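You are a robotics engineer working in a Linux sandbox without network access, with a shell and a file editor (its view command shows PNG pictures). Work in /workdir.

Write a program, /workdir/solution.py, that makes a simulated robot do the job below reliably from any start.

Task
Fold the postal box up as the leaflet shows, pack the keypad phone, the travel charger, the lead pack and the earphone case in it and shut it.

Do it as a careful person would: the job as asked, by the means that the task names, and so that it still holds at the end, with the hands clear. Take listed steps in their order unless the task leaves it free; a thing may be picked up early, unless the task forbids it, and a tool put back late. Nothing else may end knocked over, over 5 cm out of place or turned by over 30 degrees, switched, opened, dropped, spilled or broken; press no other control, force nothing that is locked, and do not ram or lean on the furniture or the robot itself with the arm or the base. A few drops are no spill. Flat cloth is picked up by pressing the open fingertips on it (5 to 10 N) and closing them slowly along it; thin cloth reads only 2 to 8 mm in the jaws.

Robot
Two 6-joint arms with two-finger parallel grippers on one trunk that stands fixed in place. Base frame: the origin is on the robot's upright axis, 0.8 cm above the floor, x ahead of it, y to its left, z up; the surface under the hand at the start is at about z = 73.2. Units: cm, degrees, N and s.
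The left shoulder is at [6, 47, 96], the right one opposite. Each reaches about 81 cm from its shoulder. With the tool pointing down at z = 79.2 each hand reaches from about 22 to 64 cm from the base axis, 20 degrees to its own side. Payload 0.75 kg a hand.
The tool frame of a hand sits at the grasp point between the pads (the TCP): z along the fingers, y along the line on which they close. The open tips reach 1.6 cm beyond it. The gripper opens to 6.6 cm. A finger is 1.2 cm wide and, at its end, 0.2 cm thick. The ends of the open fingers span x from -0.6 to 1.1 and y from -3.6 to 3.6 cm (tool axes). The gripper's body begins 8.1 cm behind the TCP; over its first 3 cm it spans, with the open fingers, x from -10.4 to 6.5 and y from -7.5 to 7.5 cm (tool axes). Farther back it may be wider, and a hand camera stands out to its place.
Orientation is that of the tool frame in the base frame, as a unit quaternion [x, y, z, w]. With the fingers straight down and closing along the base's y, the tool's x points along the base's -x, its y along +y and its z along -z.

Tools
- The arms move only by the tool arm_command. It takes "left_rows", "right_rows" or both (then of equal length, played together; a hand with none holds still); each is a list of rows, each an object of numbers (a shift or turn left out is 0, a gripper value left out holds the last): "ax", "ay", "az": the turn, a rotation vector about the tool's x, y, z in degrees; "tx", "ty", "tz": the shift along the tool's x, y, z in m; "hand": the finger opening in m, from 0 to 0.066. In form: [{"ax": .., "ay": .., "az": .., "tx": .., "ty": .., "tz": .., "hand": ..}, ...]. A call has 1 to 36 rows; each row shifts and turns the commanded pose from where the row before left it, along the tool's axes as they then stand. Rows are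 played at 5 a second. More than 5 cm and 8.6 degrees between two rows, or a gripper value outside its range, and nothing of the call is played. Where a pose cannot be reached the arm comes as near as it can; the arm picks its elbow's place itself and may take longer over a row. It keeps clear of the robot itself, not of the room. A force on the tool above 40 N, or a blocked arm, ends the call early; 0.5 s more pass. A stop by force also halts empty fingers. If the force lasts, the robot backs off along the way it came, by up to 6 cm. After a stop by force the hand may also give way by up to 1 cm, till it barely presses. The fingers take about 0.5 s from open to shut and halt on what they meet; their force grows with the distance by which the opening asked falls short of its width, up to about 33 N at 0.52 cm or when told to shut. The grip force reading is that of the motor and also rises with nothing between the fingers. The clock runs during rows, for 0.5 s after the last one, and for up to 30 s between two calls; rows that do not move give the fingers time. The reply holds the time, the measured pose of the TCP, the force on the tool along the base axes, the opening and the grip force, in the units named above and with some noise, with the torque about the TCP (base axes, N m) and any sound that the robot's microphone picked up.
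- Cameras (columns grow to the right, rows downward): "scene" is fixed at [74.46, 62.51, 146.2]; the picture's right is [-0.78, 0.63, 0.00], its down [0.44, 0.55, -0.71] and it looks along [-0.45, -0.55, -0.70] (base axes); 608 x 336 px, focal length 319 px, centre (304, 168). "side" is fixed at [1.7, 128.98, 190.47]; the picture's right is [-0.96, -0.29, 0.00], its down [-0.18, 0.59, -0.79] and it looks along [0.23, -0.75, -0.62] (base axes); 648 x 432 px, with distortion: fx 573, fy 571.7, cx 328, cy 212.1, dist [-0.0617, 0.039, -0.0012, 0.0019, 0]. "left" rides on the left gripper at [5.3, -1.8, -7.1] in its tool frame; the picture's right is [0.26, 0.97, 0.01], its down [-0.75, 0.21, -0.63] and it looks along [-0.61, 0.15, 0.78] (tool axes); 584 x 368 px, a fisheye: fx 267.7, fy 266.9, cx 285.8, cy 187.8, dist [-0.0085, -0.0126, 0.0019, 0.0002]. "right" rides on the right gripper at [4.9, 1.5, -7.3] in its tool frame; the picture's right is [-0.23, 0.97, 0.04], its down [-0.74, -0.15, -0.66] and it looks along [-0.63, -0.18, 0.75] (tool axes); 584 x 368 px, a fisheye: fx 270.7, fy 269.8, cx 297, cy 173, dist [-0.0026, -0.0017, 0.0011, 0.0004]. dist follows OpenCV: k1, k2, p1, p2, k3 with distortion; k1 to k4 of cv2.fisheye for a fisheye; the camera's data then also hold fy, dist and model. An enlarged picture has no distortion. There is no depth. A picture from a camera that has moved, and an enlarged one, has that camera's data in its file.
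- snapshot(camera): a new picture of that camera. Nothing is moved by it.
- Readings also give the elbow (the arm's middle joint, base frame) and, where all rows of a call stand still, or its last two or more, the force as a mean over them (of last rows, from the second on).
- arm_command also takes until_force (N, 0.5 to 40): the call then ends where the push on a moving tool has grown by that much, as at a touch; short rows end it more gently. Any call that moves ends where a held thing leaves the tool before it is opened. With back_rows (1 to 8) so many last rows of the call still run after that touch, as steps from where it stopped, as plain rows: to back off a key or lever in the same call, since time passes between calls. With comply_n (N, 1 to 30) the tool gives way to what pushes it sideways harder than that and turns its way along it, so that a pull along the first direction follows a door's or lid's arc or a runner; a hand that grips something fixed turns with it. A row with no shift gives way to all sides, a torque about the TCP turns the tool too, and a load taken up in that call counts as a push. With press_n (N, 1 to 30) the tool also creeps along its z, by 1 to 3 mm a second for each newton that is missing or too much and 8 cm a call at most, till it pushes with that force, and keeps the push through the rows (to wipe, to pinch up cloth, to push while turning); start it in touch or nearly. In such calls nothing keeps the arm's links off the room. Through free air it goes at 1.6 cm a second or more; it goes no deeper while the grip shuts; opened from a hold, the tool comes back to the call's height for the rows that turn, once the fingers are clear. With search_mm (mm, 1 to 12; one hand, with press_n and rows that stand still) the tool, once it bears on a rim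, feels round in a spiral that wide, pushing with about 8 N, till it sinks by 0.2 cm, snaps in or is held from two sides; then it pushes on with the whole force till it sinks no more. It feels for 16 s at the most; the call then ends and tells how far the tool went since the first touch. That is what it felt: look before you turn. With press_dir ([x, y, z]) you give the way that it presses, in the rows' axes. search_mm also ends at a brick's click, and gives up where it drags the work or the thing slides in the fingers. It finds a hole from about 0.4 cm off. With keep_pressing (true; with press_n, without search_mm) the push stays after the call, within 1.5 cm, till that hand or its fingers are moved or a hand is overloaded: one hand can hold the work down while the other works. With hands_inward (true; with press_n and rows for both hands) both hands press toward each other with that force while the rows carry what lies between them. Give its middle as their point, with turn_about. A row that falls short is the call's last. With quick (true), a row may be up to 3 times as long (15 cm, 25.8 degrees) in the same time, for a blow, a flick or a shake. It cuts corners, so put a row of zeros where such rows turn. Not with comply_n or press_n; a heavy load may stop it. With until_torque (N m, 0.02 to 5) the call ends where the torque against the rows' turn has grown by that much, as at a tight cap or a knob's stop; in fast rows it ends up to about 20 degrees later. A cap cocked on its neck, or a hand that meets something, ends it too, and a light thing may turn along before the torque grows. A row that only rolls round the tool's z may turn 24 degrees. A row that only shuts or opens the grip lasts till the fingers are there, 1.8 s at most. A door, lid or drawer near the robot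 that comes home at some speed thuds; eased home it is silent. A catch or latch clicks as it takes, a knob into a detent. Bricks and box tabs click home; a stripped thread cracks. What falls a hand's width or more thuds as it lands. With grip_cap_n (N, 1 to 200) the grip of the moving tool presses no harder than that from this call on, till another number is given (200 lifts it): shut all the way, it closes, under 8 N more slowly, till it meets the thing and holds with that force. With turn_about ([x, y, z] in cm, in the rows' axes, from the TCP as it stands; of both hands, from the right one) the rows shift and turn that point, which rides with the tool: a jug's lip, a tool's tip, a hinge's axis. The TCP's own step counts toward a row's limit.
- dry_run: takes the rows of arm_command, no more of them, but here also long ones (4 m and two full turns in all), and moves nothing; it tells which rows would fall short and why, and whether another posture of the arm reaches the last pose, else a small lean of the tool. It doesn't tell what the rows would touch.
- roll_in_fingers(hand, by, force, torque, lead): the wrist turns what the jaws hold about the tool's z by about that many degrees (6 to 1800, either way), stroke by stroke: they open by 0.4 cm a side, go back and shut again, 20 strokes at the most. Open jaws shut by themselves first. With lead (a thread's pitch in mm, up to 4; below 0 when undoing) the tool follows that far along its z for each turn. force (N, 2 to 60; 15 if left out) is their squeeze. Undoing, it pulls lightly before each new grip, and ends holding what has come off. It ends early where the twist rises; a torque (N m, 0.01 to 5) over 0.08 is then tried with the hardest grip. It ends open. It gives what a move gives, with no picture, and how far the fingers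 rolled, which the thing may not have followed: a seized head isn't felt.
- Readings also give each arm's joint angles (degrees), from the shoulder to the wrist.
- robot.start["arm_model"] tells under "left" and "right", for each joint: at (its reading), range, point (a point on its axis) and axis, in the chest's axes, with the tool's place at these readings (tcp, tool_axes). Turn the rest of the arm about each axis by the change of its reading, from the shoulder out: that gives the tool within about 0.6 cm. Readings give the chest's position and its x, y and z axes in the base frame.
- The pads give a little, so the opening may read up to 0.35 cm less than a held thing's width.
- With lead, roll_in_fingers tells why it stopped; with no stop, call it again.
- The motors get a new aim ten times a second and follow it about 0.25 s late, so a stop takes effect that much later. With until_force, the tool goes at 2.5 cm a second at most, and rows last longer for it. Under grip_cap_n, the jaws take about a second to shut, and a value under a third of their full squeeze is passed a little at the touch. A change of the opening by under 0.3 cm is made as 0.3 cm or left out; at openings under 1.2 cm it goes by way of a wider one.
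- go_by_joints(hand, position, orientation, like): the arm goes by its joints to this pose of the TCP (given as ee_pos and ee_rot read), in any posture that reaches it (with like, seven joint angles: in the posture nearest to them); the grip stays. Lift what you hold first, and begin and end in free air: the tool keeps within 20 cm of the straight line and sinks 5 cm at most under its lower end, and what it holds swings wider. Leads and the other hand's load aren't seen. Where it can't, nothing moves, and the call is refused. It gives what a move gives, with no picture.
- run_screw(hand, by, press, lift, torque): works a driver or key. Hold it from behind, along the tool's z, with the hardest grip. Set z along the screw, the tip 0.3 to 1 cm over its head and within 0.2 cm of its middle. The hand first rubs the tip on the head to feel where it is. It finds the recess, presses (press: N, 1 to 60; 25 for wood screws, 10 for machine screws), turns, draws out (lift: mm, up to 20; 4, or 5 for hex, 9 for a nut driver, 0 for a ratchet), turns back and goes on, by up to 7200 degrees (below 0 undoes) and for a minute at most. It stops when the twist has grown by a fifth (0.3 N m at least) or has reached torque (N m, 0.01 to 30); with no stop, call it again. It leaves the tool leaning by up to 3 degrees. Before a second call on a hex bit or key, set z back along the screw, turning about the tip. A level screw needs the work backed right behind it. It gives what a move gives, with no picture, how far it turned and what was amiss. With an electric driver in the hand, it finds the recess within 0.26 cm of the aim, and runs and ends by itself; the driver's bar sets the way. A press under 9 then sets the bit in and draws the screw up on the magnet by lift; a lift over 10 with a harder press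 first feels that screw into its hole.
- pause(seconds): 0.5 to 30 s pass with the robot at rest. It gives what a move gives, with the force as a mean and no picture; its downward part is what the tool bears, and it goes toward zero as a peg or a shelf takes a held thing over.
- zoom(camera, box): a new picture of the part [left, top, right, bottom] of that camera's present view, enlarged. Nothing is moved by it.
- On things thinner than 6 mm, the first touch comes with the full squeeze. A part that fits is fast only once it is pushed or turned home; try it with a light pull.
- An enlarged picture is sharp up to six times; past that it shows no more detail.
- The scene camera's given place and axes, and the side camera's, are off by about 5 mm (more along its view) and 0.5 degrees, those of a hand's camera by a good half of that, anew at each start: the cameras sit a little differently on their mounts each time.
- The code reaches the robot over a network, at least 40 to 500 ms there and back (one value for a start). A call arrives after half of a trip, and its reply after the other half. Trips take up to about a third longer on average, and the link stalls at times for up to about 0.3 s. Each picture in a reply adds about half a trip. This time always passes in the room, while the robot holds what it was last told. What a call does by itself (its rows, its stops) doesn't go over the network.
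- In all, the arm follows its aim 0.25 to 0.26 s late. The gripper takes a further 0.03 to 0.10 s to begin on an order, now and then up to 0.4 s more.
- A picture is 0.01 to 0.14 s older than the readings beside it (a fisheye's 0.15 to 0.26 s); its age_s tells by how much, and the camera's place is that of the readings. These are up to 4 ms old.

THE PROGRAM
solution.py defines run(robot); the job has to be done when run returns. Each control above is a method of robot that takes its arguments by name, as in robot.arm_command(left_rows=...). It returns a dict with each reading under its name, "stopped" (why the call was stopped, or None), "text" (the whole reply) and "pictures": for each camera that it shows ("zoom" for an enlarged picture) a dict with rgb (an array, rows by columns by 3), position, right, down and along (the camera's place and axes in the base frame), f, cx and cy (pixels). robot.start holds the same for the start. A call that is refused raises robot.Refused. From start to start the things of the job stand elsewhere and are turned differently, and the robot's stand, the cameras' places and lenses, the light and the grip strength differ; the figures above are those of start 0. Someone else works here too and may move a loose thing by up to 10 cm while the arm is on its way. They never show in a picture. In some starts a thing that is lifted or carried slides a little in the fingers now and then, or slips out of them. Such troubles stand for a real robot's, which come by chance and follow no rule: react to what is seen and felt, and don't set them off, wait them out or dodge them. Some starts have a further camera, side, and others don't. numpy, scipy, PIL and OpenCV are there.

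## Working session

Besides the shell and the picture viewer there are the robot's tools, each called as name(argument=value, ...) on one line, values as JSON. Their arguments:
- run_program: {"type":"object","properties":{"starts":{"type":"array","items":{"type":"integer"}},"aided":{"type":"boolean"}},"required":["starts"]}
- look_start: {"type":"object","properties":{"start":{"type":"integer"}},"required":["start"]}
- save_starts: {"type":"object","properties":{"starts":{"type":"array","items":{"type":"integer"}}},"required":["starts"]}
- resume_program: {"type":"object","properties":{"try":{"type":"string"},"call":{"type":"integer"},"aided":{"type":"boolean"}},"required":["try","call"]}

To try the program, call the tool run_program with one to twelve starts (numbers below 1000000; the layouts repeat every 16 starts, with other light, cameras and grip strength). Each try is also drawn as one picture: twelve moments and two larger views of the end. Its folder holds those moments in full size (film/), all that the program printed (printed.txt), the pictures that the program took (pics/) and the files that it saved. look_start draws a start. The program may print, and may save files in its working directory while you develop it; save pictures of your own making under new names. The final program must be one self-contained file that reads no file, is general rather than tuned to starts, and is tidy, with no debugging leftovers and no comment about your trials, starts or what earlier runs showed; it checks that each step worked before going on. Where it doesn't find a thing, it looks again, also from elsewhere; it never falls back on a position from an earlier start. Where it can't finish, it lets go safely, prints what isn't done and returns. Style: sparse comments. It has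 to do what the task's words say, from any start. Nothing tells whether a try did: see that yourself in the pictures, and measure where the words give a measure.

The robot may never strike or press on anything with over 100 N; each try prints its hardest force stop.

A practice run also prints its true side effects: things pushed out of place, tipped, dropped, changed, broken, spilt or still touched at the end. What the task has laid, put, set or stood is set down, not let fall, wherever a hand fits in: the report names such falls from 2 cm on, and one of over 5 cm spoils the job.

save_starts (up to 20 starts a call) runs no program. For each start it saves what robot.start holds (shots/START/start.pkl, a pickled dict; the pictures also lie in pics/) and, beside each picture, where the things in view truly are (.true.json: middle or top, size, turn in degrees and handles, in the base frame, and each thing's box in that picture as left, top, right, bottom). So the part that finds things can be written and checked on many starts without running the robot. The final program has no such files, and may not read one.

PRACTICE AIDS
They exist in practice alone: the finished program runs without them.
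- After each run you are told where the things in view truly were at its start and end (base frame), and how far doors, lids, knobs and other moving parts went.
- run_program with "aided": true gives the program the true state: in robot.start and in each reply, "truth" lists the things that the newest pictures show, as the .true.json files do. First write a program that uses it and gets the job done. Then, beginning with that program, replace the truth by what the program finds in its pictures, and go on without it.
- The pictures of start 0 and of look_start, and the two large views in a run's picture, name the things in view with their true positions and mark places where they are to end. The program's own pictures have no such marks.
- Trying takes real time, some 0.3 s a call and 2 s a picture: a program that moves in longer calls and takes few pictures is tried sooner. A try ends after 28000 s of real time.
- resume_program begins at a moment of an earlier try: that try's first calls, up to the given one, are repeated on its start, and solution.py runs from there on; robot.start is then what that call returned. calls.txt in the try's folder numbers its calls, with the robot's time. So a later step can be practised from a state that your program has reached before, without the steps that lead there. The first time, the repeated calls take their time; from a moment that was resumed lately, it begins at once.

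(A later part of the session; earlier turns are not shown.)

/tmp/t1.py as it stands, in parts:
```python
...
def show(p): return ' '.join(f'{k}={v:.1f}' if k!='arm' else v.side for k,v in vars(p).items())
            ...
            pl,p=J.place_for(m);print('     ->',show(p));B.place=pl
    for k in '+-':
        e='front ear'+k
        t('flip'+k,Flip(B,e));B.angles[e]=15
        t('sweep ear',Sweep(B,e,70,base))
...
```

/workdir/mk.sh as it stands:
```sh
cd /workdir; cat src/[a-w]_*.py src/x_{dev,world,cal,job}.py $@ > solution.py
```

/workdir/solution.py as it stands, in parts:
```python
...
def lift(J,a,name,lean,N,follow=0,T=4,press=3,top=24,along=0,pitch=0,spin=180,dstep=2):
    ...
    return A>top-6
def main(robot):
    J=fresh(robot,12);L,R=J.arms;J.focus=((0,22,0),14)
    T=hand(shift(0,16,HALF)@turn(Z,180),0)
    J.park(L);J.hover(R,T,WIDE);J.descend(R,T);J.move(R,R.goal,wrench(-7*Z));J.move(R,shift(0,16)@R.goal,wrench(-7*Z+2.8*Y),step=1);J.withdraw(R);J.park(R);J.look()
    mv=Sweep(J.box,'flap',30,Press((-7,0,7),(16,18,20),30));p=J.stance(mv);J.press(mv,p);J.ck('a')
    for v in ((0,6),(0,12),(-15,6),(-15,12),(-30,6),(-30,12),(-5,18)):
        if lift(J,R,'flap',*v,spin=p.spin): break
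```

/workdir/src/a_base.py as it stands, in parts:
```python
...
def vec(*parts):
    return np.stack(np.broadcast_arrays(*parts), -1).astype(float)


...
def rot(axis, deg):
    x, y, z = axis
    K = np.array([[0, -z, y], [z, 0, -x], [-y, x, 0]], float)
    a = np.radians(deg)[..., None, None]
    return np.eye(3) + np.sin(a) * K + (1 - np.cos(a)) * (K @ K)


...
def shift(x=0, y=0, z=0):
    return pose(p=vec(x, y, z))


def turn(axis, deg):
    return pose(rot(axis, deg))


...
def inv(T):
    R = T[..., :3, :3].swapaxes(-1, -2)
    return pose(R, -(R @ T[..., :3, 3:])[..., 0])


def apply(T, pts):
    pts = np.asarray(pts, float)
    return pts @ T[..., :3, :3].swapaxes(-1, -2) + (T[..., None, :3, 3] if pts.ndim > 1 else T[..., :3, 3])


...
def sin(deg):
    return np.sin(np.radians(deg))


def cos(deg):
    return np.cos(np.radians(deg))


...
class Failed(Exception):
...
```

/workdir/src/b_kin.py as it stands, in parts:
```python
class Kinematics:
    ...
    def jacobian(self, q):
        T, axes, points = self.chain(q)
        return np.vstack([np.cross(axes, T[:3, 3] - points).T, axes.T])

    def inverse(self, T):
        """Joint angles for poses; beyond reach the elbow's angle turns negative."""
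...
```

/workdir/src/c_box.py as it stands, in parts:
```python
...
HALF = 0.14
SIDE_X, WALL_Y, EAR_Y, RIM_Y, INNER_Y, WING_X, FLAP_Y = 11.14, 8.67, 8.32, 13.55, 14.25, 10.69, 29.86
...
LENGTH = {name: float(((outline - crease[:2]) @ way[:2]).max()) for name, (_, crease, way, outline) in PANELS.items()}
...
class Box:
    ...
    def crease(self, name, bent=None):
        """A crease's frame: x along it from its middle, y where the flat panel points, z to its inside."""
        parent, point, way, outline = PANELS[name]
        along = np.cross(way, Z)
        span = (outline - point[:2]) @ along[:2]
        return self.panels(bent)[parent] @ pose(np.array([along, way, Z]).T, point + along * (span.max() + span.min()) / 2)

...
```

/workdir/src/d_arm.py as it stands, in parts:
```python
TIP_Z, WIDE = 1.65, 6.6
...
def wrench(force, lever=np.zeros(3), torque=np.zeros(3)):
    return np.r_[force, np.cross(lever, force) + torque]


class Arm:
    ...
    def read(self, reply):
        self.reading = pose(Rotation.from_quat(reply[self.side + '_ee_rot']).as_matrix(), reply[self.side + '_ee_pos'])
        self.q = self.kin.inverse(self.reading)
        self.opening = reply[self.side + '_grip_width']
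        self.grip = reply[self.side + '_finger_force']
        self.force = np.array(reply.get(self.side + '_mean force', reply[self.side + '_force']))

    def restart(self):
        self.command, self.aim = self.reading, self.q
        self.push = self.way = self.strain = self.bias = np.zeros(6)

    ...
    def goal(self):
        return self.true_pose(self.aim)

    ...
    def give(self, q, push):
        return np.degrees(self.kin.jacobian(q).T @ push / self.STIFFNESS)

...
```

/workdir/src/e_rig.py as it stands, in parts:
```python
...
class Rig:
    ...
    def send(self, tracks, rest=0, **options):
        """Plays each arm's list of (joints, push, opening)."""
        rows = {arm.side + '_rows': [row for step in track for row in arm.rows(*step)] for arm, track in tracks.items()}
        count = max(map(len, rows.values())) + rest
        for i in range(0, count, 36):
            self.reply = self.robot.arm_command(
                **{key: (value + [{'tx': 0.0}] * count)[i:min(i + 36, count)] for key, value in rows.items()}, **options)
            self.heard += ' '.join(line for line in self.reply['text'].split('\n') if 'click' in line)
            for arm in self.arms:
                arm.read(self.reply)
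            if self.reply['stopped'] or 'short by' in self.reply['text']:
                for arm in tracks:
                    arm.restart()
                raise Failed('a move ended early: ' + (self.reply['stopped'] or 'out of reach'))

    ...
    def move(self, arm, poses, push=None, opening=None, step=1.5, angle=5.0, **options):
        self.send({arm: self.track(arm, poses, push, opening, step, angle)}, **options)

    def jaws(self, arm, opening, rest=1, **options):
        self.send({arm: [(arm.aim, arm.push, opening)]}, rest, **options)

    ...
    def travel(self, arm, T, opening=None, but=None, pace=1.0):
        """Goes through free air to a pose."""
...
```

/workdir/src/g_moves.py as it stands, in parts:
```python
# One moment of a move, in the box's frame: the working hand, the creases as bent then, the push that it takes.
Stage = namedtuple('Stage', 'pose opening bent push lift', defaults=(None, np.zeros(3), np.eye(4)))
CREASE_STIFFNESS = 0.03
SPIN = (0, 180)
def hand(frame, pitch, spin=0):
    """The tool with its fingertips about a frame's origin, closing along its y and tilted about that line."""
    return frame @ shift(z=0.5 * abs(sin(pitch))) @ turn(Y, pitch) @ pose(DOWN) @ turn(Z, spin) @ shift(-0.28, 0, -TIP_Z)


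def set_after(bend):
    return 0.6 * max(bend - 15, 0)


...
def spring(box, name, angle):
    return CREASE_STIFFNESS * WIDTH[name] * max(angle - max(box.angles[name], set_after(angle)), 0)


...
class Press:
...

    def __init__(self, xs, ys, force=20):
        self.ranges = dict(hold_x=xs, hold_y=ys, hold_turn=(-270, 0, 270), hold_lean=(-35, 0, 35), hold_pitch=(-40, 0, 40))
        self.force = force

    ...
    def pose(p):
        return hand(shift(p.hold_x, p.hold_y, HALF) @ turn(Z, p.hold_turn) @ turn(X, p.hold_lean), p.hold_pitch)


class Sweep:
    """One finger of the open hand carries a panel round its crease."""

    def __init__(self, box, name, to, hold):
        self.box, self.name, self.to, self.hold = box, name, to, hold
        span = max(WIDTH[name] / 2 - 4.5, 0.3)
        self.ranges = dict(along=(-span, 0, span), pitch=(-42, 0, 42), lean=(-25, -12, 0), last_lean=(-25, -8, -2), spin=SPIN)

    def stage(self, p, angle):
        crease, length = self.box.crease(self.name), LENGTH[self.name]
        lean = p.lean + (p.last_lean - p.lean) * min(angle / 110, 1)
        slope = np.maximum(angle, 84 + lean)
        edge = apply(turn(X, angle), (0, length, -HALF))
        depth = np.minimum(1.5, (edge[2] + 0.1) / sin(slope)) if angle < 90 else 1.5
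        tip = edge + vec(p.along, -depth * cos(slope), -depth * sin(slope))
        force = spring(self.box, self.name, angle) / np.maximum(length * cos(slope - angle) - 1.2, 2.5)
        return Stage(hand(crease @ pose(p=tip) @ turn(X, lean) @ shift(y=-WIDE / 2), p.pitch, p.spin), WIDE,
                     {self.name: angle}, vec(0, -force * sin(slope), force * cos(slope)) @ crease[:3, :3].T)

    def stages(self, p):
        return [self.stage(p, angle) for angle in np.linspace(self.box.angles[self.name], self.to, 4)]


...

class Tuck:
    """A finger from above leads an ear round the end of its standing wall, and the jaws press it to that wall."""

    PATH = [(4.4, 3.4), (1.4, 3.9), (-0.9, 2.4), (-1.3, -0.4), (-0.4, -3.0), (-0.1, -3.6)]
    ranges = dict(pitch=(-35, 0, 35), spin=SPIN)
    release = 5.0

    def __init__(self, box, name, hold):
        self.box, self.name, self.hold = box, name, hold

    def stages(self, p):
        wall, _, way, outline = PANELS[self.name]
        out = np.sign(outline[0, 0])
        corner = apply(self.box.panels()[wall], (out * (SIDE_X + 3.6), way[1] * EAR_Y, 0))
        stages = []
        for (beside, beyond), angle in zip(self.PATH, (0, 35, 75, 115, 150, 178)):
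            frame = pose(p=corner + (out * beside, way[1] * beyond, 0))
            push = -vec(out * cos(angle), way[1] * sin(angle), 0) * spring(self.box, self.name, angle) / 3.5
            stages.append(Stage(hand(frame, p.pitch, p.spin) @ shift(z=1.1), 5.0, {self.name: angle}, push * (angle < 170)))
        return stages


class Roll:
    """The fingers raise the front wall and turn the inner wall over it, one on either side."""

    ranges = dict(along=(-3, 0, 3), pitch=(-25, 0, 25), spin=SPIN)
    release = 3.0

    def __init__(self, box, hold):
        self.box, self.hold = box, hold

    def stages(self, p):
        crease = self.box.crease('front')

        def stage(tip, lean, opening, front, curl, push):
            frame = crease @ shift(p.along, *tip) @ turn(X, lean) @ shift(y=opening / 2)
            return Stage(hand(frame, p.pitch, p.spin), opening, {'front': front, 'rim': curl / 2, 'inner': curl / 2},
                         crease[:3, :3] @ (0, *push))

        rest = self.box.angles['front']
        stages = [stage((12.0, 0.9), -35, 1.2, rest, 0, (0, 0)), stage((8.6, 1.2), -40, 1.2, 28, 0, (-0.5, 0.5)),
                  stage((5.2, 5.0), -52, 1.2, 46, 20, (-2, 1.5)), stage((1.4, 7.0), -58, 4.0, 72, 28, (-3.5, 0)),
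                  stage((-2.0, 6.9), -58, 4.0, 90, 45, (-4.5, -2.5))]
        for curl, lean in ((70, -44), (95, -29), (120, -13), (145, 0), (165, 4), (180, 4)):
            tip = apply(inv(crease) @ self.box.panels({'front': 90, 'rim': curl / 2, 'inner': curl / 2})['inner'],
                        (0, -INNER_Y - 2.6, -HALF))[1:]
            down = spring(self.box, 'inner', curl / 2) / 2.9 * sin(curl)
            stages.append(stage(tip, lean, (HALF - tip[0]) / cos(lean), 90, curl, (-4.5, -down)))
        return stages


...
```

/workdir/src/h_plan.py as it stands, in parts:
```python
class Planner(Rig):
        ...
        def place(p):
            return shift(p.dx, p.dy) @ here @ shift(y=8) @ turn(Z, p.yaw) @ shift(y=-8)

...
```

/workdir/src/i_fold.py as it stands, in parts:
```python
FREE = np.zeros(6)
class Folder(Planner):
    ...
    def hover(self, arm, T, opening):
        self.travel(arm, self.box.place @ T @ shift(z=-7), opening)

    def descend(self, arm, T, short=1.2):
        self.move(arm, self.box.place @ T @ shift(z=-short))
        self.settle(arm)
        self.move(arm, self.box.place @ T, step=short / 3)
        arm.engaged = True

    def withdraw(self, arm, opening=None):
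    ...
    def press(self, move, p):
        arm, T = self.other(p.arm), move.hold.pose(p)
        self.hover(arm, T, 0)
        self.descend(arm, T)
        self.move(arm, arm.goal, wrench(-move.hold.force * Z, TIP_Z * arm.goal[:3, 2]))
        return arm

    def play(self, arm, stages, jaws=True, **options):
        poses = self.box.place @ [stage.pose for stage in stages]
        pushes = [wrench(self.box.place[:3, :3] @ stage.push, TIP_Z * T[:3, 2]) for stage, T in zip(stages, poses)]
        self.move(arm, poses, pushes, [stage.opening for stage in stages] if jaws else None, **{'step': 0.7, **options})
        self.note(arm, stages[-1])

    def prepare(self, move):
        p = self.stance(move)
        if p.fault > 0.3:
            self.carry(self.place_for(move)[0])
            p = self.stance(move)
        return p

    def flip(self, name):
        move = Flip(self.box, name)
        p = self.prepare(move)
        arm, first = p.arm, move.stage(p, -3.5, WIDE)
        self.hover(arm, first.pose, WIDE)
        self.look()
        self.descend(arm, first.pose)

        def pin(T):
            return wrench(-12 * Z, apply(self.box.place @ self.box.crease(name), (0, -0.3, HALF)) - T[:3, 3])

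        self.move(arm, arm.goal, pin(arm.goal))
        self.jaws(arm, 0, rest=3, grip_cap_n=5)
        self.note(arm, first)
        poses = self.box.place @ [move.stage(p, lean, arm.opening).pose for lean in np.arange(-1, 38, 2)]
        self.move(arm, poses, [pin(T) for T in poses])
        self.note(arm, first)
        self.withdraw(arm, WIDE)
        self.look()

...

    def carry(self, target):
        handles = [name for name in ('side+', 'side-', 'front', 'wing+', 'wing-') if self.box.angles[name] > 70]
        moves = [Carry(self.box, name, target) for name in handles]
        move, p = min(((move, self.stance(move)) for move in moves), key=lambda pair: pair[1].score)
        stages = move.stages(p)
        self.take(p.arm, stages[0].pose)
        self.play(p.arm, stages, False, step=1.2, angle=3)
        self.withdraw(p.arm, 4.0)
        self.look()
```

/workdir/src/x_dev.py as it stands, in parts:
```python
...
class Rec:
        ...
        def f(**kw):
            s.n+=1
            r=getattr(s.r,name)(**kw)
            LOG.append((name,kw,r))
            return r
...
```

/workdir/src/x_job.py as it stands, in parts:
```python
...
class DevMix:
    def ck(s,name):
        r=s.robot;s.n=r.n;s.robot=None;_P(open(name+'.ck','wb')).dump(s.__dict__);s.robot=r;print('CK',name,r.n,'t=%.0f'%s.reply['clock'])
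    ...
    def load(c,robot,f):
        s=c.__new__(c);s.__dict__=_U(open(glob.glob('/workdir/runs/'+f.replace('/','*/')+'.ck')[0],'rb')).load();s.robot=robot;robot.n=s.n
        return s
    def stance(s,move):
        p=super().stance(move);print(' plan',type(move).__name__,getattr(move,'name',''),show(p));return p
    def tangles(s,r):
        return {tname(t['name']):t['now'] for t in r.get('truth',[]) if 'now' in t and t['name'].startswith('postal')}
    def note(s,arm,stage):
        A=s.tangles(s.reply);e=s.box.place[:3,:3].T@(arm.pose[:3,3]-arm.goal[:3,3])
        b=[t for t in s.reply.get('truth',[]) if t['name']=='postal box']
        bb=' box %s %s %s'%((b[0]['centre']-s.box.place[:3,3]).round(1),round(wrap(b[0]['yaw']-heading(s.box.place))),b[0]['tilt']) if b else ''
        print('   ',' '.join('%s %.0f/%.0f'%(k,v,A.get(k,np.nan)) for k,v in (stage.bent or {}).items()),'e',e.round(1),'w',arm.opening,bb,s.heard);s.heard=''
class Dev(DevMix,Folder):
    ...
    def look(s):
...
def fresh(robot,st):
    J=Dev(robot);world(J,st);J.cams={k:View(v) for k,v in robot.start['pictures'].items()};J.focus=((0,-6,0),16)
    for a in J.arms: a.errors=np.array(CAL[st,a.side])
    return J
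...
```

```bash
cd /workdir; python3 - <<'E'
import pickle,numpy as np
L=pickle.load(open('runs/027_start12/log.pkl','rb'))
n,kw,r=L[-1]
R=np.array([[x.get(k,0) for k in('tx','ty','tz','ax','ay','az')] for x in kw['right_rows']]);print((np.cumsum(R,0)*[100,100,100,1,1,1]).round(1))
print(r['text'])
for n,kw,r in L[-22:]:
    if 'right_force' in r: print(r['right_ee_pos'],r['right_force'],r['left_ee_pos'],[ (t['centre'],t['yaw']) for t in r['truth'] if t['name']=='postal box'])
E
```

```text
[[ 0.4  1.2 -0.1 -1.2  0.2  0.1]
 [ 0.9  2.3 -0.1 -2.3  0.4  0.2]
 [ 1.4  3.4 -0.1 -3.4  0.7  0.2]
 [ 1.9  4.6 -0.2 -4.5  0.9  0.2]
 [ 2.4  5.7 -0.2 -5.6  1.2  0.2]
 [ 2.9  6.8 -0.1 -6.7  1.4  0.3]
 [ 3.5  7.9 -0.1 -7.8  1.7  0.3]]
clock: 59.9
left_ee_pos: [40.69, -6.72, 75.42]
left_ee_rot: [0.701, -0.69, 0.179, 0.027]
left_force: [-3.4, 6.0, 3.6]
left_moment: [-0.05, 0.01, -0.05]
left_grip_width: 0.0
left_finger_force: 24.5
left_joint angles: [57.6, 60.8, 0.0, 51.5, -2.0, 46.9, 149.5]
left_elbow: [21.6, 22.41, 105.4]
right_ee_pos: [45.33, -19.69, 75.35]
right_ee_rot: [-0.001, 0.999, 0.037, -0.004]
right_force: [-0.1, -0.1, 0.9]
right_moment: [-0.03, 0.1, 0.06]
right_grip_width: 6.61
right_finger_force: 0.1
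right_joint angles: [33.2, 41.3, 0.0, 88.8, 5.1, 48.2, 29.7]
right_elbow: [26.32, -33.7, 114.6]
right joints allow a turn about the tool's z of: [140.0, -200.0]
chest position: [-0.01, 0.03, 96.02]
chest axes: [[1.0, 0.0001, 0.0001], [-0.0001, 1.0, -0.0001], [-0.0001, 0.0001, 1.0]]
stops so far: 1
stopped in row 7 (right hand): the arm was blocked (hand on something outside); the commanded pose is now the measured one
[45.23, -20.79, 75.35] [-11.5, -9.0, 9.8] [40.85, -7.39, 75.34] [([42.7, 10.0, 73.6], -176.0)]
[45.24, -19.98, 75.28] [-6.2, -18.2, 9.6] [40.78, -7.16, 75.36] [([42.5, 10.2, 73.6], -175.0)]
[45.25, -19.97, 75.3] [3.9, -11.1, -3.2] [40.77, -7.14, 75.36] [([42.5, 10.3, 73.6], -175.0)]
[45.25, -19.98, 75.3] [2.2, -11.4, -6.5] [40.76, -7.14, 75.36] [([42.5, 10.3, 73.6], -175.0)]
[45.22, -19.99, 75.38] [3.5, -12.9, -7.6] [40.76, -7.13, 75.36] [([42.5, 10.3, 73.6], -175.0)]
[45.24, -19.93, 75.54] [9.0, -8.8, -6.9] [40.76, -7.12, 75.36] [([42.5, 10.3, 73.6], -175.0)]
[45.27, -19.92, 75.61] [11.1, -7.8, -8.6] [40.74, -7.07, 75.34] [([42.4, 10.3, 73.6], -175.0)]
[45.26, -19.89, 75.76] [7.5, -9.9, -8.8] [40.74, -7.05, 75.34] [([42.4, 10.3, 73.6], -175.0)]
[45.24, -19.87, 75.87] [7.7, -11.3, -7.5] [40.74, -7.05, 75.34] [([42.4, 10.3, 73.6], -175.0)]
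[45.24, -19.87, 75.94] [6.0, -11.6, -7.9] [40.73, -7.05, 75.34] [([42.4, 10.3, 73.6], -175.0)]
[45.28, -19.84, 76.07] [4.3, -13.2, -8.5] [40.73, -7.05, 75.34] [([42.4, 10.3, 73.6], -175.0)]
[45.26, -19.79, 76.29] [6.4, -11.3, -8.3] [40.73, -7.05, 75.34] [([42.4, 10.3, 73.6], -175.0)]
[45.26, -19.77, 76.34] [4.6, -13.6, -7.8] [40.73, -7.05, 75.34] [([42.4, 10.3, 73.6], -175.0)]
[45.27, -19.76, 76.43] [7.3, -11.4, -8.6] [40.73, -7.05, 75.34] [([42.4, 10.3, 73.6], -175.0)]
[45.39, -19.94, 76.83] [4.4, 4.4, -3.0] [40.73, -7.06, 75.35] [([42.4, 10.3, 73.6], -175.0)]
[45.48, -21.29, 78.66] [9.9, 7.7, -5.4] [40.73, -7.06, 75.35] [([42.4, 10.3, 73.6], -175.0)]
[45.42, -20.87, 77.37] [-8.4, -6.6, 3.6] [40.73, -7.06, 75.35] [([42.4, 10.3, 73.6], -175.0)]
[45.21, -20.44, 76.99] [-7.0, -5.6, 2.4] [40.73, -7.06, 75.35] [([42.4, 10.3, 73.6], -175.0)]
[45.18, -20.46, 77.14] [-9.1, -6.2, 3.7] [40.73, -7.06, 75.35] [([42.4, 10.3, 73.6], -175.0)]
[45.15, -20.24, 75.33] [-9.2, -6.9, 10.9] [40.74, -7.05, 75.34] [([42.4, 10.3, 73.6], -175.0)]
[45.33, -19.69, 75.35] [-0.1, -0.1, 0.9] [40.69, -6.72, 75.42] [([42.3, 10.7, 73.6], -175.0)]
```

```bash
cd /workdir; sed -i 's/                for arm in tracks:\n                    arm.restart()//' src/e_rig.py; python3 - <<'E'
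s=open('/workdir/src/e_rig.py').read()
s=s.replace("for arm in tracks:\n                    arm.restart()","for arm in self.arms if self.reply['stopped'] else tracks:\n                    arm.restart()")
open('/workdir/src/e_rig.py','w').write(s)
s=open('/tmp/m.py').read()
s=s[:s.index('def main')]
open('/tmp/lift.py','w').write(s)
E
cat > /tmp/m.py <<'E'
def main(robot):
    J=Dev.load(robot,'027/a');L,R=J.arms
    for v in ((0,2),(0,4),(-15,4),(-30,4),(-15,2)):
        lift(J,R,'flap',*v,T=7,top=12,dstep=3)
    lift(J,R,'flap',0,6,T=7,top=40,dstep=4)
E
bash mk.sh /tmp/lift.py /tmp/m.py
```

```text
(no output)
```

resume_program(try="027_start12", call=18, aided=true)

```text
start 12: the program ran to its end; ended at 115 s after 73 calls; force stops 0; side effects: post box lid is still touched; picture: runs/028_start12/film.png
truly, at the start (base frame, cm): postal box middle [42.2, -2.1, 73.6], turned -176.0 degrees; keypad phone middle [43.6, 25.2, 74.2], turned 86.0 degrees; postal box inside top [42.2, -2.2, 73.7], turned -176.0 degrees; travel charger middle [47.7, -45.6, 74.5], turned 55.0 degrees; lead pack middle [63.3, 21.8, 74.5], turned -115.0 degrees; earphone case middle [59.1, -34.2, 74.4], turned -70.0 degrees; postal box lid middle [43.5, -23.7, 73.6], turned to 0.0 degrees (shut 90.0, open 0.0); postal box right lid wing middle [31.0, -24.8, 73.6], turned to 0.0 degrees (shut 90.0, open 0.0); postal box back wall middle [42.9, -13.2, 73.6], turned to -0.0 degrees (shut 90.0, open 0.0); postal box lid flap middle [44.2, -33.9, 73.6], turned to 0.0 degrees (shut 90.0, open 0.0); postal box right back ear middle [29.3, -13.9, 73.6], turned to 0.0 degrees (shut 90.0, open 0.0); postal box left lid wing middle [56.1, -23.3, 73.6], turned to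 0.0 degrees (shut 90.0, open 0.0); postal box left back ear middle [56.5, -12.3, 73.6], turned to 0.0 degrees (shut 90.0, open 0.0); postal box right side middle [28.6, -2.9, 73.6], turned to 0.0 degrees (shut 90.0, open 0.0); postal box right front ear middle [27.9, 8.3, 73.6], turned to -0.0 degrees (shut 90.0, open 0.0); postal box wall top middle [41.3, 11.8, 73.6], turned to -0.0 degrees (shut 90.0, open 0.0)
truly, at the end (base frame, cm): postal box middle [41.9, 10.7, 73.6], turned -173.0 degrees; keypad phone middle [42.7, 32.7, 74.2], turned 99.0 degrees; postal box inside top [41.9, 10.5, 73.7], turned -173.0 degrees; travel charger middle [47.7, -45.6, 74.5], turned 55.0 degrees; lead pack middle [63.3, 21.8, 74.5], turned -115.0 degrees; earphone case middle [59.1, -34.2, 74.4], turned -70.0 degrees; postal box lid flap middle [45.7, -20.9, 73.9], turned to 9.8 degrees (shut 90.0, open 0.0); postal box lid middle [44.5, -10.9, 73.6], turned to 0.0 degrees (shut 90.0, open 0.0); postal box back wall middle [43.2, -0.3, 73.6], turned to -0.0 degrees (shut 90.0, open 0.0); postal box right lid wing middle [32.0, -12.7, 73.6], turned to 0.2 degrees (shut 90.0, open 0.0); postal box right back ear middle [29.7, -1.9, 73.6], turned to 0.0 degrees (shut 90.0, open 0.0); postal box left lid wing middle [57.0, -9.7, 73.6], turned to 0.1 degrees (shut 90.0, open 0.0); postal box left back ear middle [56.7, 1.3, 73.6], turned to 0.0 degrees (shut 90.0, open 0.0); postal box right side middle [28.4, 9.1, 73.6], turned to 0.0 degrees (shut 90.0, open 0.0); postal box left side middle [55.4, 12.3, 73.6], turned to 0.0 degrees (shut 90.0, open 0.0); postal box front wall middle [40.6, 21.8, 73.6], turned to 0.0 degrees (shut 90.0, open 0.0)
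truly, parts that move: postal box lid turns from 90 (shut) to 0 (open) degrees: 0 at the start, 0 to 0 on the way, 0 at the end; postal box right lid wing turns from 90 (shut) to 0 (open) degrees: 0 at the start, 0 to 0.2 on the way, 0.2 at the end; postal box back wall turns from 90 (shut) to 0 (open) degrees: -0 at the start, -0 to -0 on the way, -0 at the end; postal box lid flap turns from 90 (shut) to 0 (open) degrees: 0 at the start, 0 to 26.1 on the way, 9.8 at the end; postal box right back ear turns from 90 (shut) to 0 (open) degrees: 0 at the start, 0 to 0 on the way, 0 at the end; postal box left lid wing turns from 90 (shut) to 0 (open) degrees: 0 at the start, 0 to 0.1 on the way, 0.1 at the end; postal box left back ear turns from 90 (shut) to 0 (open) degrees: 0 at the start, 0 to 0 on the way, 0 at the end; postal box right side turns from 90 (shut) to 0 (open) degrees: 0 at the start, 0 to 0 on the way, 0 at the end
  look [  42.7    9.9 -175.6] 
LIFT flap 0 2 0 4.19,-0.03 0(4.14,0.07) 0(2.63,0.78)
  look [  42.6   10.  -175.4] 
LIFT flap 0 4 0 4.08,-0.03 0(4.09,-0.01) 3(4.00,0.23) 1(0.64,0.84)
  look [  42.4   10.3 -175.1] 
LIFT flap -15 4 0 4.20,-0.10 2(4.16,-0.02) 8(4.03,0.37) 10(3.96,0.53) 13(3.94,0.73)
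  look [  42.3   10.4 -174.5] 
LIFT flap -30 4 0 4.13,-0.06 3(4.12,0.17) 10(3.90,0.66) 14(3.81,0.89) 0(0.26,2.13)
  look [  42.    10.6 -173.5] 
LIFT flap -15 2 0 4.78,-0.14 1(4.18,-0.06) 2(4.19,0.02) 5(4.13,0.27) 8(4.12,0.43)
  look [  41.9   10.7 -173.3] 
LIFT flap 0 6 0 4.17,-0.08 0(4.18,-0.03) 3(4.18,0.17) 6(4.12,0.38) 11(4.07,0.73) 14(4.02,0.92) 20(3.91,1.33) 26(3.70,1.72) 10(-1.21,2.36)
```

```bash
cd /workdir; grep -A2 "14, 22" runs/025*/printed.txt | cut -c1-140; cat > /tmp/lift.py <<'E'
def lift(J,a,name,lean,N,follow=0,T=5,press=5,tops=(12,),along=0,pitch=0,spin=180,dstep=1.5,lean0=None):
    so=__import__('sys').stdout;__import__('sys').stdout=io.StringIO();J.look();__import__('sys').stdout=so
    C=J.box.place@J.box.crease(name);L=LENGTH[name];lean0=lean if lean0 is None else lean0
    def H(y,z,ln): return hand(C@shift(along,y,z+.17*max(-sin(ln),0))@turn(X,ln)@shift(y=-WIDE/2),pitch,spin)
    def go(*S,**k):
        Ts=[H(*s[:3]) for s in S];J.move(a,Ts,[wrench(C[:3,:3]@(0,s[3],s[4]),apply(C,(along,s[0],s[1]))-T_[:3,3]) for s,T_ in zip(S,Ts)],**k)
    def tip(): return apply(inv(C)@a.pose,(.28,3.3 if spin==0 else -3.3,1.65))[1:]
    J.travel(a,H(L+.8,1.5,lean0),WIDE);a.bias=FREE
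    go((L+.5,-.14,lean0,0,-press),(L,-.14,lean0,-N,-press),(L,-.14,lean,-N,-1),step=.3,angle=3);out=['%.2f,%.2f'%tuple(tip())];t0=0
    for top in tops:
        S=[]
        for th in np.arange(t0+dstep,top+.1,dstep):
            t=T*min(th/5,1);S.append((L*cos(th)+.14*sin(th),L*sin(th)-.14*cos(th),lean+follow*th,-N*cos(th)-t*sin(th),-N*sin(th)+t*cos(th)))
        go(*S);t0=top
        A=J.tangles(J.reply)[name];ok=tip()[1]<.3+L*sin(A)
        F=C[:3,:3].T@np.linalg.solve(a.kin.jacobian(a.q).T,np.radians(a.kin.inverse(a.command)-a.q-a.way*a.FRICTION)*a.STIFFNESS)[:3]
        out.append('%.0f(%.2f,d%.2f F%.1f,%.1f)'%(A,tip()[0],tip()[1]-L*sin(A)+.14,*F[1:]) if ok else 'SLIP')
        if not ok: break
    print(name,lean0,lean,N,follow,' '.join(out))
    J.move(a,[a.goal,H(L+1,3,lean)],FREE)
    return ok
E
cat > /tmp/m.py <<'E'
def main(robot):
    J=Dev.load(robot,'027/a');L,R=J.arms
    for l0,ln,fo in ((-8,-8,0),(-15,-15,0),(-22,-22,0),(-30,-30,0),(-4,-15,0),(-4,-28,0),(-15,-15,1),(-25,-25,1)):
        for N in (2,3,4.5,6.5):
            if lift(J,R,'flap',ln,N,fo,lean0=l0): break
    lift(J,R,'flap',-15,8,.5,tops=(15,25,35,45))
E
bash mk.sh /tmp/lift.py /tmp/m.py
```

```text
('flap', 14, 22, 4, 1, 0, 2, 6.6) piv [-1.74  0.04] edge [ 4.25 -0.2 ] 6.0 11.4  |[41.6, -5.8, 73.6] -176.0 0
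 piv [-1.78  0.08] edge [ 4.18 -0.1 ] 5.97 12.7 flap=1 |[41.8, -5.7, 73.6] -177.0 0
 piv [-1.55  0.14] edge [-1.55  0.14] 0.0 0.2  |[41.7, -6.2, 73.6] -177.0 0
```

resume_program(try="027_start12", call=18, aided=true)

```text
start 12: the program ran to its end; ended at 135 s after 58 calls; force stops 0; side effects: post box lid is still touched; picture: runs/029_start12/film.png
truly, at the start (base frame, cm): postal box middle [42.2, -2.1, 73.6], turned -176.0 degrees; keypad phone middle [43.6, 25.2, 74.2], turned 86.0 degrees; postal box inside top [42.2, -2.2, 73.7], turned -176.0 degrees; travel charger middle [47.7, -45.6, 74.5], turned 55.0 degrees; lead pack middle [63.3, 21.8, 74.5], turned -115.0 degrees; earphone case middle [59.1, -34.2, 74.4], turned -70.0 degrees; postal box lid middle [43.5, -23.7, 73.6], turned to 0.0 degrees (shut 90.0, open 0.0); postal box right lid wing middle [31.0, -24.8, 73.6], turned to 0.0 degrees (shut 90.0, open 0.0); postal box back wall middle [42.9, -13.2, 73.6], turned to -0.0 degrees (shut 90.0, open 0.0); postal box lid flap middle [44.2, -33.9, 73.6], turned to 0.0 degrees (shut 90.0, open 0.0); postal box right back ear middle [29.3, -13.9, 73.6], turned to 0.0 degrees (shut 90.0, open 0.0); postal box left lid wing middle [56.1, -23.3, 73.6], turned to 0.0 degrees (shut 90.0, open 0.0); postal box left back ear middle [56.5, -12.3, 73.6], turned to 0.0 degrees (shut 90.0, open 0.0); postal box right side middle [28.6, -2.9, 73.6], turned to 0.0 degrees (shut 90.0, open 0.0); postal box right front ear middle [27.9, 8.3, 73.6], turned to -0.0 degrees (shut 90.0, open 0.0); postal box wall top middle [41.3, 11.8, 73.6], turned to -0.0 degrees (shut 90.0, open 0.0)
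truly, at the end (base frame, cm): postal box middle [42.1, 10.6, 73.6], turned -174.0 degrees; keypad phone middle [42.8, 32.6, 74.2], turned 99.0 degrees; postal box inside top [42.1, 10.5, 73.7], turned -174.0 degrees; travel charger middle [47.7, -45.6, 74.5], turned 55.0 degrees; lead pack middle [63.3, 21.8, 74.5], turned -115.0 degrees; earphone case middle [59.1, -34.2, 74.4], turned -70.0 degrees; postal box lid flap middle [45.4, -20.7, 74.7], turned to 35.4 degrees (shut 90.0, open 0.0); postal box lid middle [44.4, -11.0, 73.6], turned to 0.0 degrees (shut 90.0, open 0.0); postal box back wall middle [43.3, -0.4, 73.6], turned to -0.0 degrees (shut 90.0, open 0.0); postal box right lid wing middle [31.9, -12.6, 73.6], turned to 0.2 degrees (shut 90.0, open 0.0); postal box right back ear middle [29.7, -1.8, 73.6], turned to 0.0 degrees (shut 90.0, open 0.0); postal box left lid wing middle [56.9, -10.0, 73.6], turned to 0.1 degrees (shut 90.0, open 0.0); postal box left back ear middle [56.8, 1.1, 73.6], turned to 0.0 degrees (shut 90.0, open 0.0); postal box right side middle [28.5, 9.2, 73.6], turned to 0.0 degrees (shut 90.0, open 0.0); postal box left side middle [55.6, 12.1, 73.6], turned to 0.0 degrees (shut 90.0, open 0.0); postal box front wall middle [40.9, 21.7, 73.6], turned to 0.0 degrees (shut 90.0, open 0.0)
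truly, parts that move: postal box lid turns from 90 (shut) to 0 (open) degrees: 0 at the start, 0 to 0.1 on the way, 0 at the end; postal box right lid wing turns from 90 (shut) to 0 (open) degrees: 0 at the start, 0 to 0.2 on the way, 0.2 at the end; postal box back wall turns from 90 (shut) to 0 (open) degrees: -0 at the start, -0.1 to -0 on the way, -0 at the end; postal box lid flap turns from 90 (shut) to 0 (open) degrees: 0 at the start, 0 to 48.9 on the way, 35.4 at the end; postal box right back ear turns from 90 (shut) to 0 (open) degrees: 0 at the start, 0 to 0 on the way, 0 at the end; postal box left lid wing turns from 90 (shut) to 0 (open) degrees: 0 at the start, 0 to 0.1 on the way, 0.1 at the end; postal box left back ear turns from 90 (shut) to 0 (open) degrees: 0 at the start, 0 to 0 on the way, 0 at the end; postal box right side turns from 90 (shut) to 0 (open) degrees: 0 at the start, 0 to 0 on the way, 0 at the end
flap -8 -8 2 0 4.08,-0.08 6(4.01,d0.05 F3.5,10.8)
flap -15 -15 2 0 4.19,-0.08 8(4.08,d-0.02 F-0.7,10.7)
flap -22 -22 2 0 4.18,-0.04 7(4.11,d0.06 F-1.5,10.8)
flap -30 -30 2 0 4.17,-0.03 SLIP
flap -30 -30 3 0 4.13,-0.03 9(4.03,d0.08 F-3.1,11.4)
flap -4 -15 2 0 4.22,-0.12 7(4.17,d-0.02 F-1.3,10.8)
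flap -4 -28 2 0 4.18,-0.09 10(4.13,d-0.03 F-1.7,11.7)
flap -15 -15 2 1 4.23,-0.10 SLIP
flap -15 -15 3 1 4.17,-0.12 11(4.16,d-0.05 F-7.1,4.5)
flap -25 -25 2 1 4.18,-0.00 11(4.07,d0.22 F-3.3,4.2)
flap -15 -15 8 0.5 4.08,-0.09 14(3.87,d-0.02 F-11.0,4.3) 22(3.68,d-0.05 F-11.3,3.4) 39(3.10,d-0.09 F-11.9,-3.6) 49(-1.70,d-0.11 F14.7,-0.6)
```

```bash
cd /workdir; cp src/g_moves.py old/g_moves_lever.py; cp src/i_fold.py old/i_fold_lever.py; python3 - <<'E'
s=open('/workdir/src/g_moves.py').read()
a=s.index('class Sweep:');b=s.index('class Tuck:')
s=s[:a]+'''class Lift:
    """A fingertip pushes on a flat panel's cut edge and takes it up far enough for the crease to give."""

    def __init__(self, box, name, hold, length=None, top=29, thrust=7):
        self.box, self.name, self.hold, self.top, self.thrust = box, name, hold, top, thrust
        self.length = length or LENGTH[name]
        self.ranges = dict(along=(-3.2, 0, 3.2), pitch=(-35, 0, 35), lean=(-20, -15, -9), spin=SPIN)

    def stage(self, p, angle, thrust, lift, depth=0, lean=None):
        """The outer finger with the edge on its face, depth from its tip; past the face's slope the tip pushes."""
        crease, lean = self.box.crease(self.name), p.lean if lean is None else lean
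        slope = np.maximum(angle, 84 + lean)
        tip = apply(turn(X, angle), (0, self.length, -HALF)) + vec(p.along, -depth * cos(slope), -depth * sin(slope))
        return Stage(hand(crease @ pose(p=tip) @ turn(X, lean) @ shift(y=-WIDE / 2), p.pitch, p.spin), WIDE,
                     {self.name: angle}, crease[:3, :3] @ rot(X, angle) @ (0, -thrust, lift), apply(crease, tip))

    def stages(self, p):
        return [self.stage(p, angle, 0, 0) for angle in (0, self.top)]


class Sweep(Lift):
    """The same finger then carries the panel round its crease, beyond the angle at which it is to stay."""

    def __init__(self, box, name, hold, to):
        super().__init__(box, name, hold)
        self.to = to
        self.ranges['last_lean'] = (-25, -8, -2)

    def swung(self, p, angle):
        rest = self.box.angles[self.name]
        depth = np.interp(angle, (rest + 25, rest + 55), (min(self.length * sin(rest), 1.5), 1.5))
        lift = spring(self.box, self.name, angle) / (self.length - np.interp(angle, (60, 80), (0, depth)))
        lean = p.lean + (p.last_lean - p.lean) * min(angle / 110, 1)
        return self.stage(p, angle, np.interp(angle, (25, 60), (4, 0)), lift, depth, lean)

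    def stages(self, p):
        return [self.swung(p, angle) for angle in np.linspace(self.box.angles[self.name], self.to, 4)]


'''+s[b:]
s=s.replace("'pose opening bent push lift', defaults=(None, np.zeros(3), np.eye(4)))","'pose opening bent push point lift', defaults=(None, np.zeros(3), None, np.eye(4)))")
s=s.replace('''class Roll:
    """The fingers raise the front wall and turn the inner wall over it, one on either side."""

    ranges = dict(along=(-3, 0, 3), pitch=(-25, 0, 25), spin=SPIN)
    release = 3.0

    def __init__(self, box, hold):
        self.box, self.hold = box, hold

    def stages(self, p):
        crease''','''class Roll(Lift):
    """The fingers raise the front wall and turn the inner wall over it, one on either side."""

    release = 3.0

    def __init__(self, box, hold):
        super().__init__(box, 'front', hold, INNER_Y + LENGTH['inner'] - WALL_Y, 38, 4.5)

    def stages(self, p):
        return super().stages(p) + self.stroke(p)[::2]

    def stroke(self, p):
        crease''')
s=s.replace('''        return stages


class Roll''','''        return stages

    stroke = stages


class Roll''')
s=s.replace("force=20","force=26")
open('/workdir/src/g_moves.py','w').write(s)

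s=open('/workdir/src/i_fold.py').read()
a=s.index('    def flip(');b=s.index('    def carry(')
s=s[:a]+'''    def lift(self, move, p):
        arm, away = p.arm, self.box.crease(move.name)[:3, 1]
        for _ in range(3):
            flat = move.stage(p, 0, 0, -4)
            outside = flat._replace(pose=pose(p=0.7 * away) @ flat.pose)
            self.descend(arm, shift(z=0.6) @ outside.pose)
            self.play(arm, [outside, move.stage(p, 0, move.thrust, -4), move.stage(p, 0, move.thrust, -1)], step=0.35)
            self.box.place = self.box.place @ pose(p=np.clip(self.miss(arm) @ away + 0.1, -0.8, 0.8) * away)
            stages = [move.stage(p, angle, move.thrust, min(angle, 5) * 4.2 / move.length, lean=p.lean + angle / 4)
                      for angle in np.linspace(0, move.top, 16)]
            self.play(arm, stages)
            if self.miss(arm) @ away > -0.9:
                self.play(arm, [stages[8], move.stage(p, set_after(move.top), 0, 0)], step=0.4)
                self.box.angles[move.name] = set_after(move.top) + 2
                return
            self.move(arm, arm.goal, FREE)
        raise Failed(f'the {move.name} does not come up')

    def sweep(self, name, to, hold):
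        move = Sweep(self.box, name, hold, to)
        p = self.prepare(move)
        arm, holder, away = p.arm, self.press(move, p), pose(p=0.7 * self.box.crease(name)[:3, 1])
        self.hover(arm, away @ move.stages(p)[0].pose, WIDE)
        self.look()
        if self.box.angles[name] < 8:
            self.lift(move, p)
        start = self.box.angles[name]
        self.descend(arm, away @ move.swung(p, start).pose)
        angles = np.r_[start, np.linspace(start, to, int((to - start) / 6) + 2)]
        for piece in np.array_split(angles, len(angles) // 5 + 1):
            self.play(arm, [move.swung(p, angle) for angle in piece])
        self.box.angles[name] = set_after(to)
        self.play(arm, [move.swung(p, angle) for angle in np.linspace(to, set_after(to) - 12, 5)[1:]], step=1.5)
        self.withdraw(arm)
        self.withdraw(holder)
        self.look()

    def take(self, arm, T):
        self.hover(arm, T, 4.0)
        self.look()
        self.descend(arm, T, 3.5)
        self.jaws(arm, 0)

    def stroke(self, move):
        p = self.prepare(move)
        holder = self.press(move, p)
        self.hover(p.arm, move.stages(p)[0].pose, move.stages(p)[0].opening)
        self.look()
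        if isinstance(move, Lift) and self.box.angles[move.name] < 8:
            self.lift(move, p)
            self.move(p.arm, pose(p=4 * (self.box.place @ self.box.crease(move.name))[:3, 1] + 2 * Z) @ p.arm.goal)
            self.move(p.arm, self.box.place @ move.stroke(p)[0].pose @ shift(z=-4))
            self.jaws(p.arm, 1.2)
            self.look()
        stages = move.stroke(p)
        self.descend(p.arm, stages[0].pose)
        for stage in stages[1:]:
            self.play(p.arm, [stage])
        self.jaws(p.arm, 0, rest=2)
        self.note(p.arm, stages[-1])
        self.withdraw(p.arm, move.release)
        self.withdraw(holder)
        self.look()

'''+s[b:]
s=s.replace('''        pushes = [wrench(self.box.place[:3, :3] @ stage.push, TIP_Z * T[:3, 2]) for stage, T in zip(stages, poses)]
''','''        pushes = [wrench(self.box.place[:3, :3] @ stage.push,
                         TIP_Z * T[:3, 2] if stage.point is None else apply(self.box.place, stage.point) - T[:3, 3])
                  for stage, T in zip(stages, poses)]
''')
s=s.replace('''    def prepare(''','''    def miss(self, arm):
        return (arm.pose[:3, 3] - arm.goal[:3, 3]) @ self.box.place[:3, :3]

    def prepare(''')
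open('/workdir/src/i_fold.py','w').write(s)
s=open('/tmp/t1.py').read()
s=s[:s.index("    for k in '+-':\n        e=")]+'''    for k in '+-':
        p=J.stance(Sweep(B,'side'+k,base,163));print(s,k,show(p).replace('hold_','h'))
'''
open('/tmp/t1.py','w').write(s)
E
python3 /tmp/t1.py `seq 0 15`
```

```text
0 + along=2.3 pitch=14.5 lean=-9.0 spin=0.0 last_lean=-7.4 hx=-0.6 hy=5.2 hturn=-136.9 hlean=28.5 hpitch=-4.6 fault=2.6 score=3.1 right
0 - along=2.0 pitch=26.5 lean=-14.7 spin=0.0 last_lean=-10.2 hx=2.6 hy=-2.1 hturn=-30.0 hlean=11.4 hpitch=17.8 fault=0.0 score=0.2 left
1 + along=-0.6 pitch=-18.1 lean=-15.4 spin=180.0 last_lean=-13.0 hx=-1.0 hy=-2.7 hturn=-90.5 hlean=8.6 hpitch=28.8 fault=0.0 score=0.2 right
1 - along=-3.2 pitch=-35.0 lean=-9.0 spin=180.0 last_lean=-8.9 hx=2.7 hy=2.9 hturn=77.7 hlean=10.2 hpitch=7.7 fault=3.0 score=3.5 left
2 + along=1.6 pitch=18.0 lean=-14.4 spin=0.0 last_lean=-8.7 hx=-3.3 hy=0.8 hturn=-30.3 hlean=-4.6 hpitch=-31.4 fault=0.0 score=0.2 left
2 - along=0.8 pitch=7.4 lean=-14.8 spin=180.0 last_lean=-9.3 hx=3.3 hy=-2.5 hturn=-10.9 hlean=10.0 hpitch=26.6 fault=0.0 score=0.1 right
3 + along=-1.0 pitch=-17.9 lean=-9.1 spin=0.0 last_lean=-9.7 hx=-1.7 hy=-3.3 hturn=-70.1 hlean=20.2 hpitch=8.8 fault=1.9 score=2.2 right
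3 - along=-1.6 pitch=-25.4 lean=-14.1 spin=180.0 last_lean=-11.4 hx=2.8 hy=2.8 hturn=27.5 hlean=-5.3 hpitch=16.6 fault=0.0 score=0.2 left
4 + along=3.2 pitch=35.0 lean=-9.1 spin=0.0 last_lean=-10.6 hx=-1.8 hy=0.8 hturn=149.7 hlean=12.2 hpitch=12.2 fault=4.2 score=4.7 left
4 - along=0.5 pitch=5.6 lean=-13.1 spin=180.0 last_lean=-11.5 hx=4.4 hy=-3.2 hturn=-84.8 hlean=-9.8 hpitch=20.9 fault=0.0 score=0.2 right
5 + along=-0.4 pitch=-22.8 lean=-16.7 spin=0.0 last_lean=-10.0 hx=-1.6 hy=-2.6 hturn=-73.9 hlean=2.1 hpitch=30.2 fault=0.8 score=0.9 right
5 - along=3.2 pitch=34.7 lean=-9.0 spin=0.0 last_lean=-2.0 hx=4.7 hy=-1.3 hturn=-74.0 hlean=-2.7 hpitch=32.5 fault=18.5 score=19.0 right
6 + along=-0.2 pitch=-7.4 lean=-17.3 spin=0.0 last_lean=-10.6 hx=-3.3 hy=-3.1 hturn=79.2 hlean=-15.2 hpitch=-29.9 fault=0.0 score=0.2 right
6 - along=-1.2 pitch=-32.9 lean=-11.4 spin=180.0 last_lean=-9.2 hx=1.7 hy=2.4 hturn=-7.9 hlean=-17.3 hpitch=8.7 fault=0.0 score=0.3 left
7 + along=1.0 pitch=23.3 lean=-12.4 spin=180.0 last_lean=-6.7 hx=-2.4 hy=1.1 hturn=-100.5 hlean=22.7 hpitch=-22.0 fault=0.0 score=0.2 left
7 - along=2.5 pitch=33.7 lean=-10.5 spin=0.0 last_lean=-9.7 hx=2.8 hy=-1.6 hturn=-16.2 hlean=4.1 hpitch=8.6 fault=0.0 score=0.3 right
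8 + along=-2.0 pitch=-16.9 lean=-16.1 spin=0.0 last_lean=-9.7 hx=0.5 hy=-3.4 hturn=-94.1 hlean=6.2 hpitch=31.7 fault=0.0 score=0.2 right
8 - along=3.2 pitch=35.0 lean=-9.0 spin=0.0 last_lean=-5.0 hx=2.2 hy=1.1 hturn=-97.8 hlean=-28.7 hpitch=-1.9 fault=0.9 score=1.5 right
9 + along=-1.8 pitch=-11.1 lean=-13.8 spin=180.0 last_lean=-10.7 hx=-2.7 hy=-3.8 hturn=-4.8 hlean=10.0 hpitch=-16.0 fault=5.2 score=5.4 right
9 - along=-0.9 pitch=-20.8 lean=-14.8 spin=180.0 last_lean=-7.4 hx=3.2 hy=1.3 hturn=77.3 hlean=6.7 hpitch=26.3 fault=0.0 score=0.2 left
10 + along=-1.3 pitch=-21.9 lean=-12.6 spin=0.0 last_lean=-8.4 hx=-1.9 hy=-3.4 hturn=-76.1 hlean=15.7 hpitch=16.3 fault=0.0 score=0.2 right
10 - along=-3.2 pitch=-15.9 lean=-9.2 spin=180.0 last_lean=-17.4 hx=3.9 hy=2.3 hturn=-85.9 hlean=-18.7 hpitch=-3.7 fault=2.8 score=3.3 left
11 + along=1.3 pitch=30.6 lean=-15.2 spin=0.0 last_lean=-10.5 hx=-3.0 hy=0.9 hturn=179.9 hlean=12.2 hpitch=10.2 fault=0.0 score=0.2 left
11 - along=1.2 pitch=11.4 lean=-16.5 spin=180.0 last_lean=-9.5 hx=3.7 hy=-3.6 hturn=4.7 hlean=7.4 hpitch=12.1 fault=0.0 score=0.1 right
12 + along=-1.4 pitch=-12.5 lean=-12.3 spin=0.0 last_lean=-9.3 hx=-1.9 hy=-3.4 hturn=-94.6 hlean=1.2 hpitch=28.7 fault=0.0 score=0.2 right
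12 - along=-3.2 pitch=-35.0 lean=-9.0 spin=180.0 last_lean=-9.0 hx=1.6 hy=1.3 hturn=99.3 hlean=10.0 hpitch=13.2 fault=4.8 score=5.2 left
13 + along=3.0 pitch=35.0 lean=-9.1 spin=0.0 last_lean=-11.3 hx=-1.9 hy=2.7 hturn=-128.6 hlean=12.7 hpitch=2.1 fault=0.4 score=0.8 left
13 - along=2.4 pitch=32.8 lean=-14.4 spin=0.0 last_lean=-6.5 hx=-1.0 hy=-2.9 hturn=-32.3 hlean=-12.5 hpitch=24.6 fault=0.0 score=0.3 right
14 + along=-2.0 pitch=-22.1 lean=-15.4 spin=0.0 last_lean=-10.2 hx=-1.3 hy=-2.3 hturn=-69.6 hlean=4.2 hpitch=25.2 fault=0.0 score=0.2 right
14 - along=3.2 pitch=35.0 lean=-9.1 spin=0.0 last_lean=-2.9 hx=4.8 hy=-0.5 hturn=-3.0 hlean=16.3 hpitch=22.1 fault=10.9 score=11.4 right
15 + along=-0.2 pitch=-10.3 lean=-14.1 spin=180.0 last_lean=-8.1 hx=-4.4 hy=-3.9 hturn=-89.1 hlean=8.5 hpitch=24.5 fault=0.0 score=0.2 right
15 - along=-3.2 pitch=-35.0 lean=-9.2 spin=180.0 last_lean=-10.8 hx=0.3 hy=1.1 hturn=5.4 hlean=-13.4 hpitch=8.2 fault=0.5 score=0.9 left
```

```bash
cd /workdir; cat > /tmp/m.py <<'E'
def main(robot):
    J=fresh(robot,6);J.focus=((0,-3,0),17)
    J.sweep('side+',163,base);J.ck('a')
    J.sweep('side-',163,base);J.ck('b')
E
bash mk.sh /tmp/m.py
```

```text
(no output)
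```

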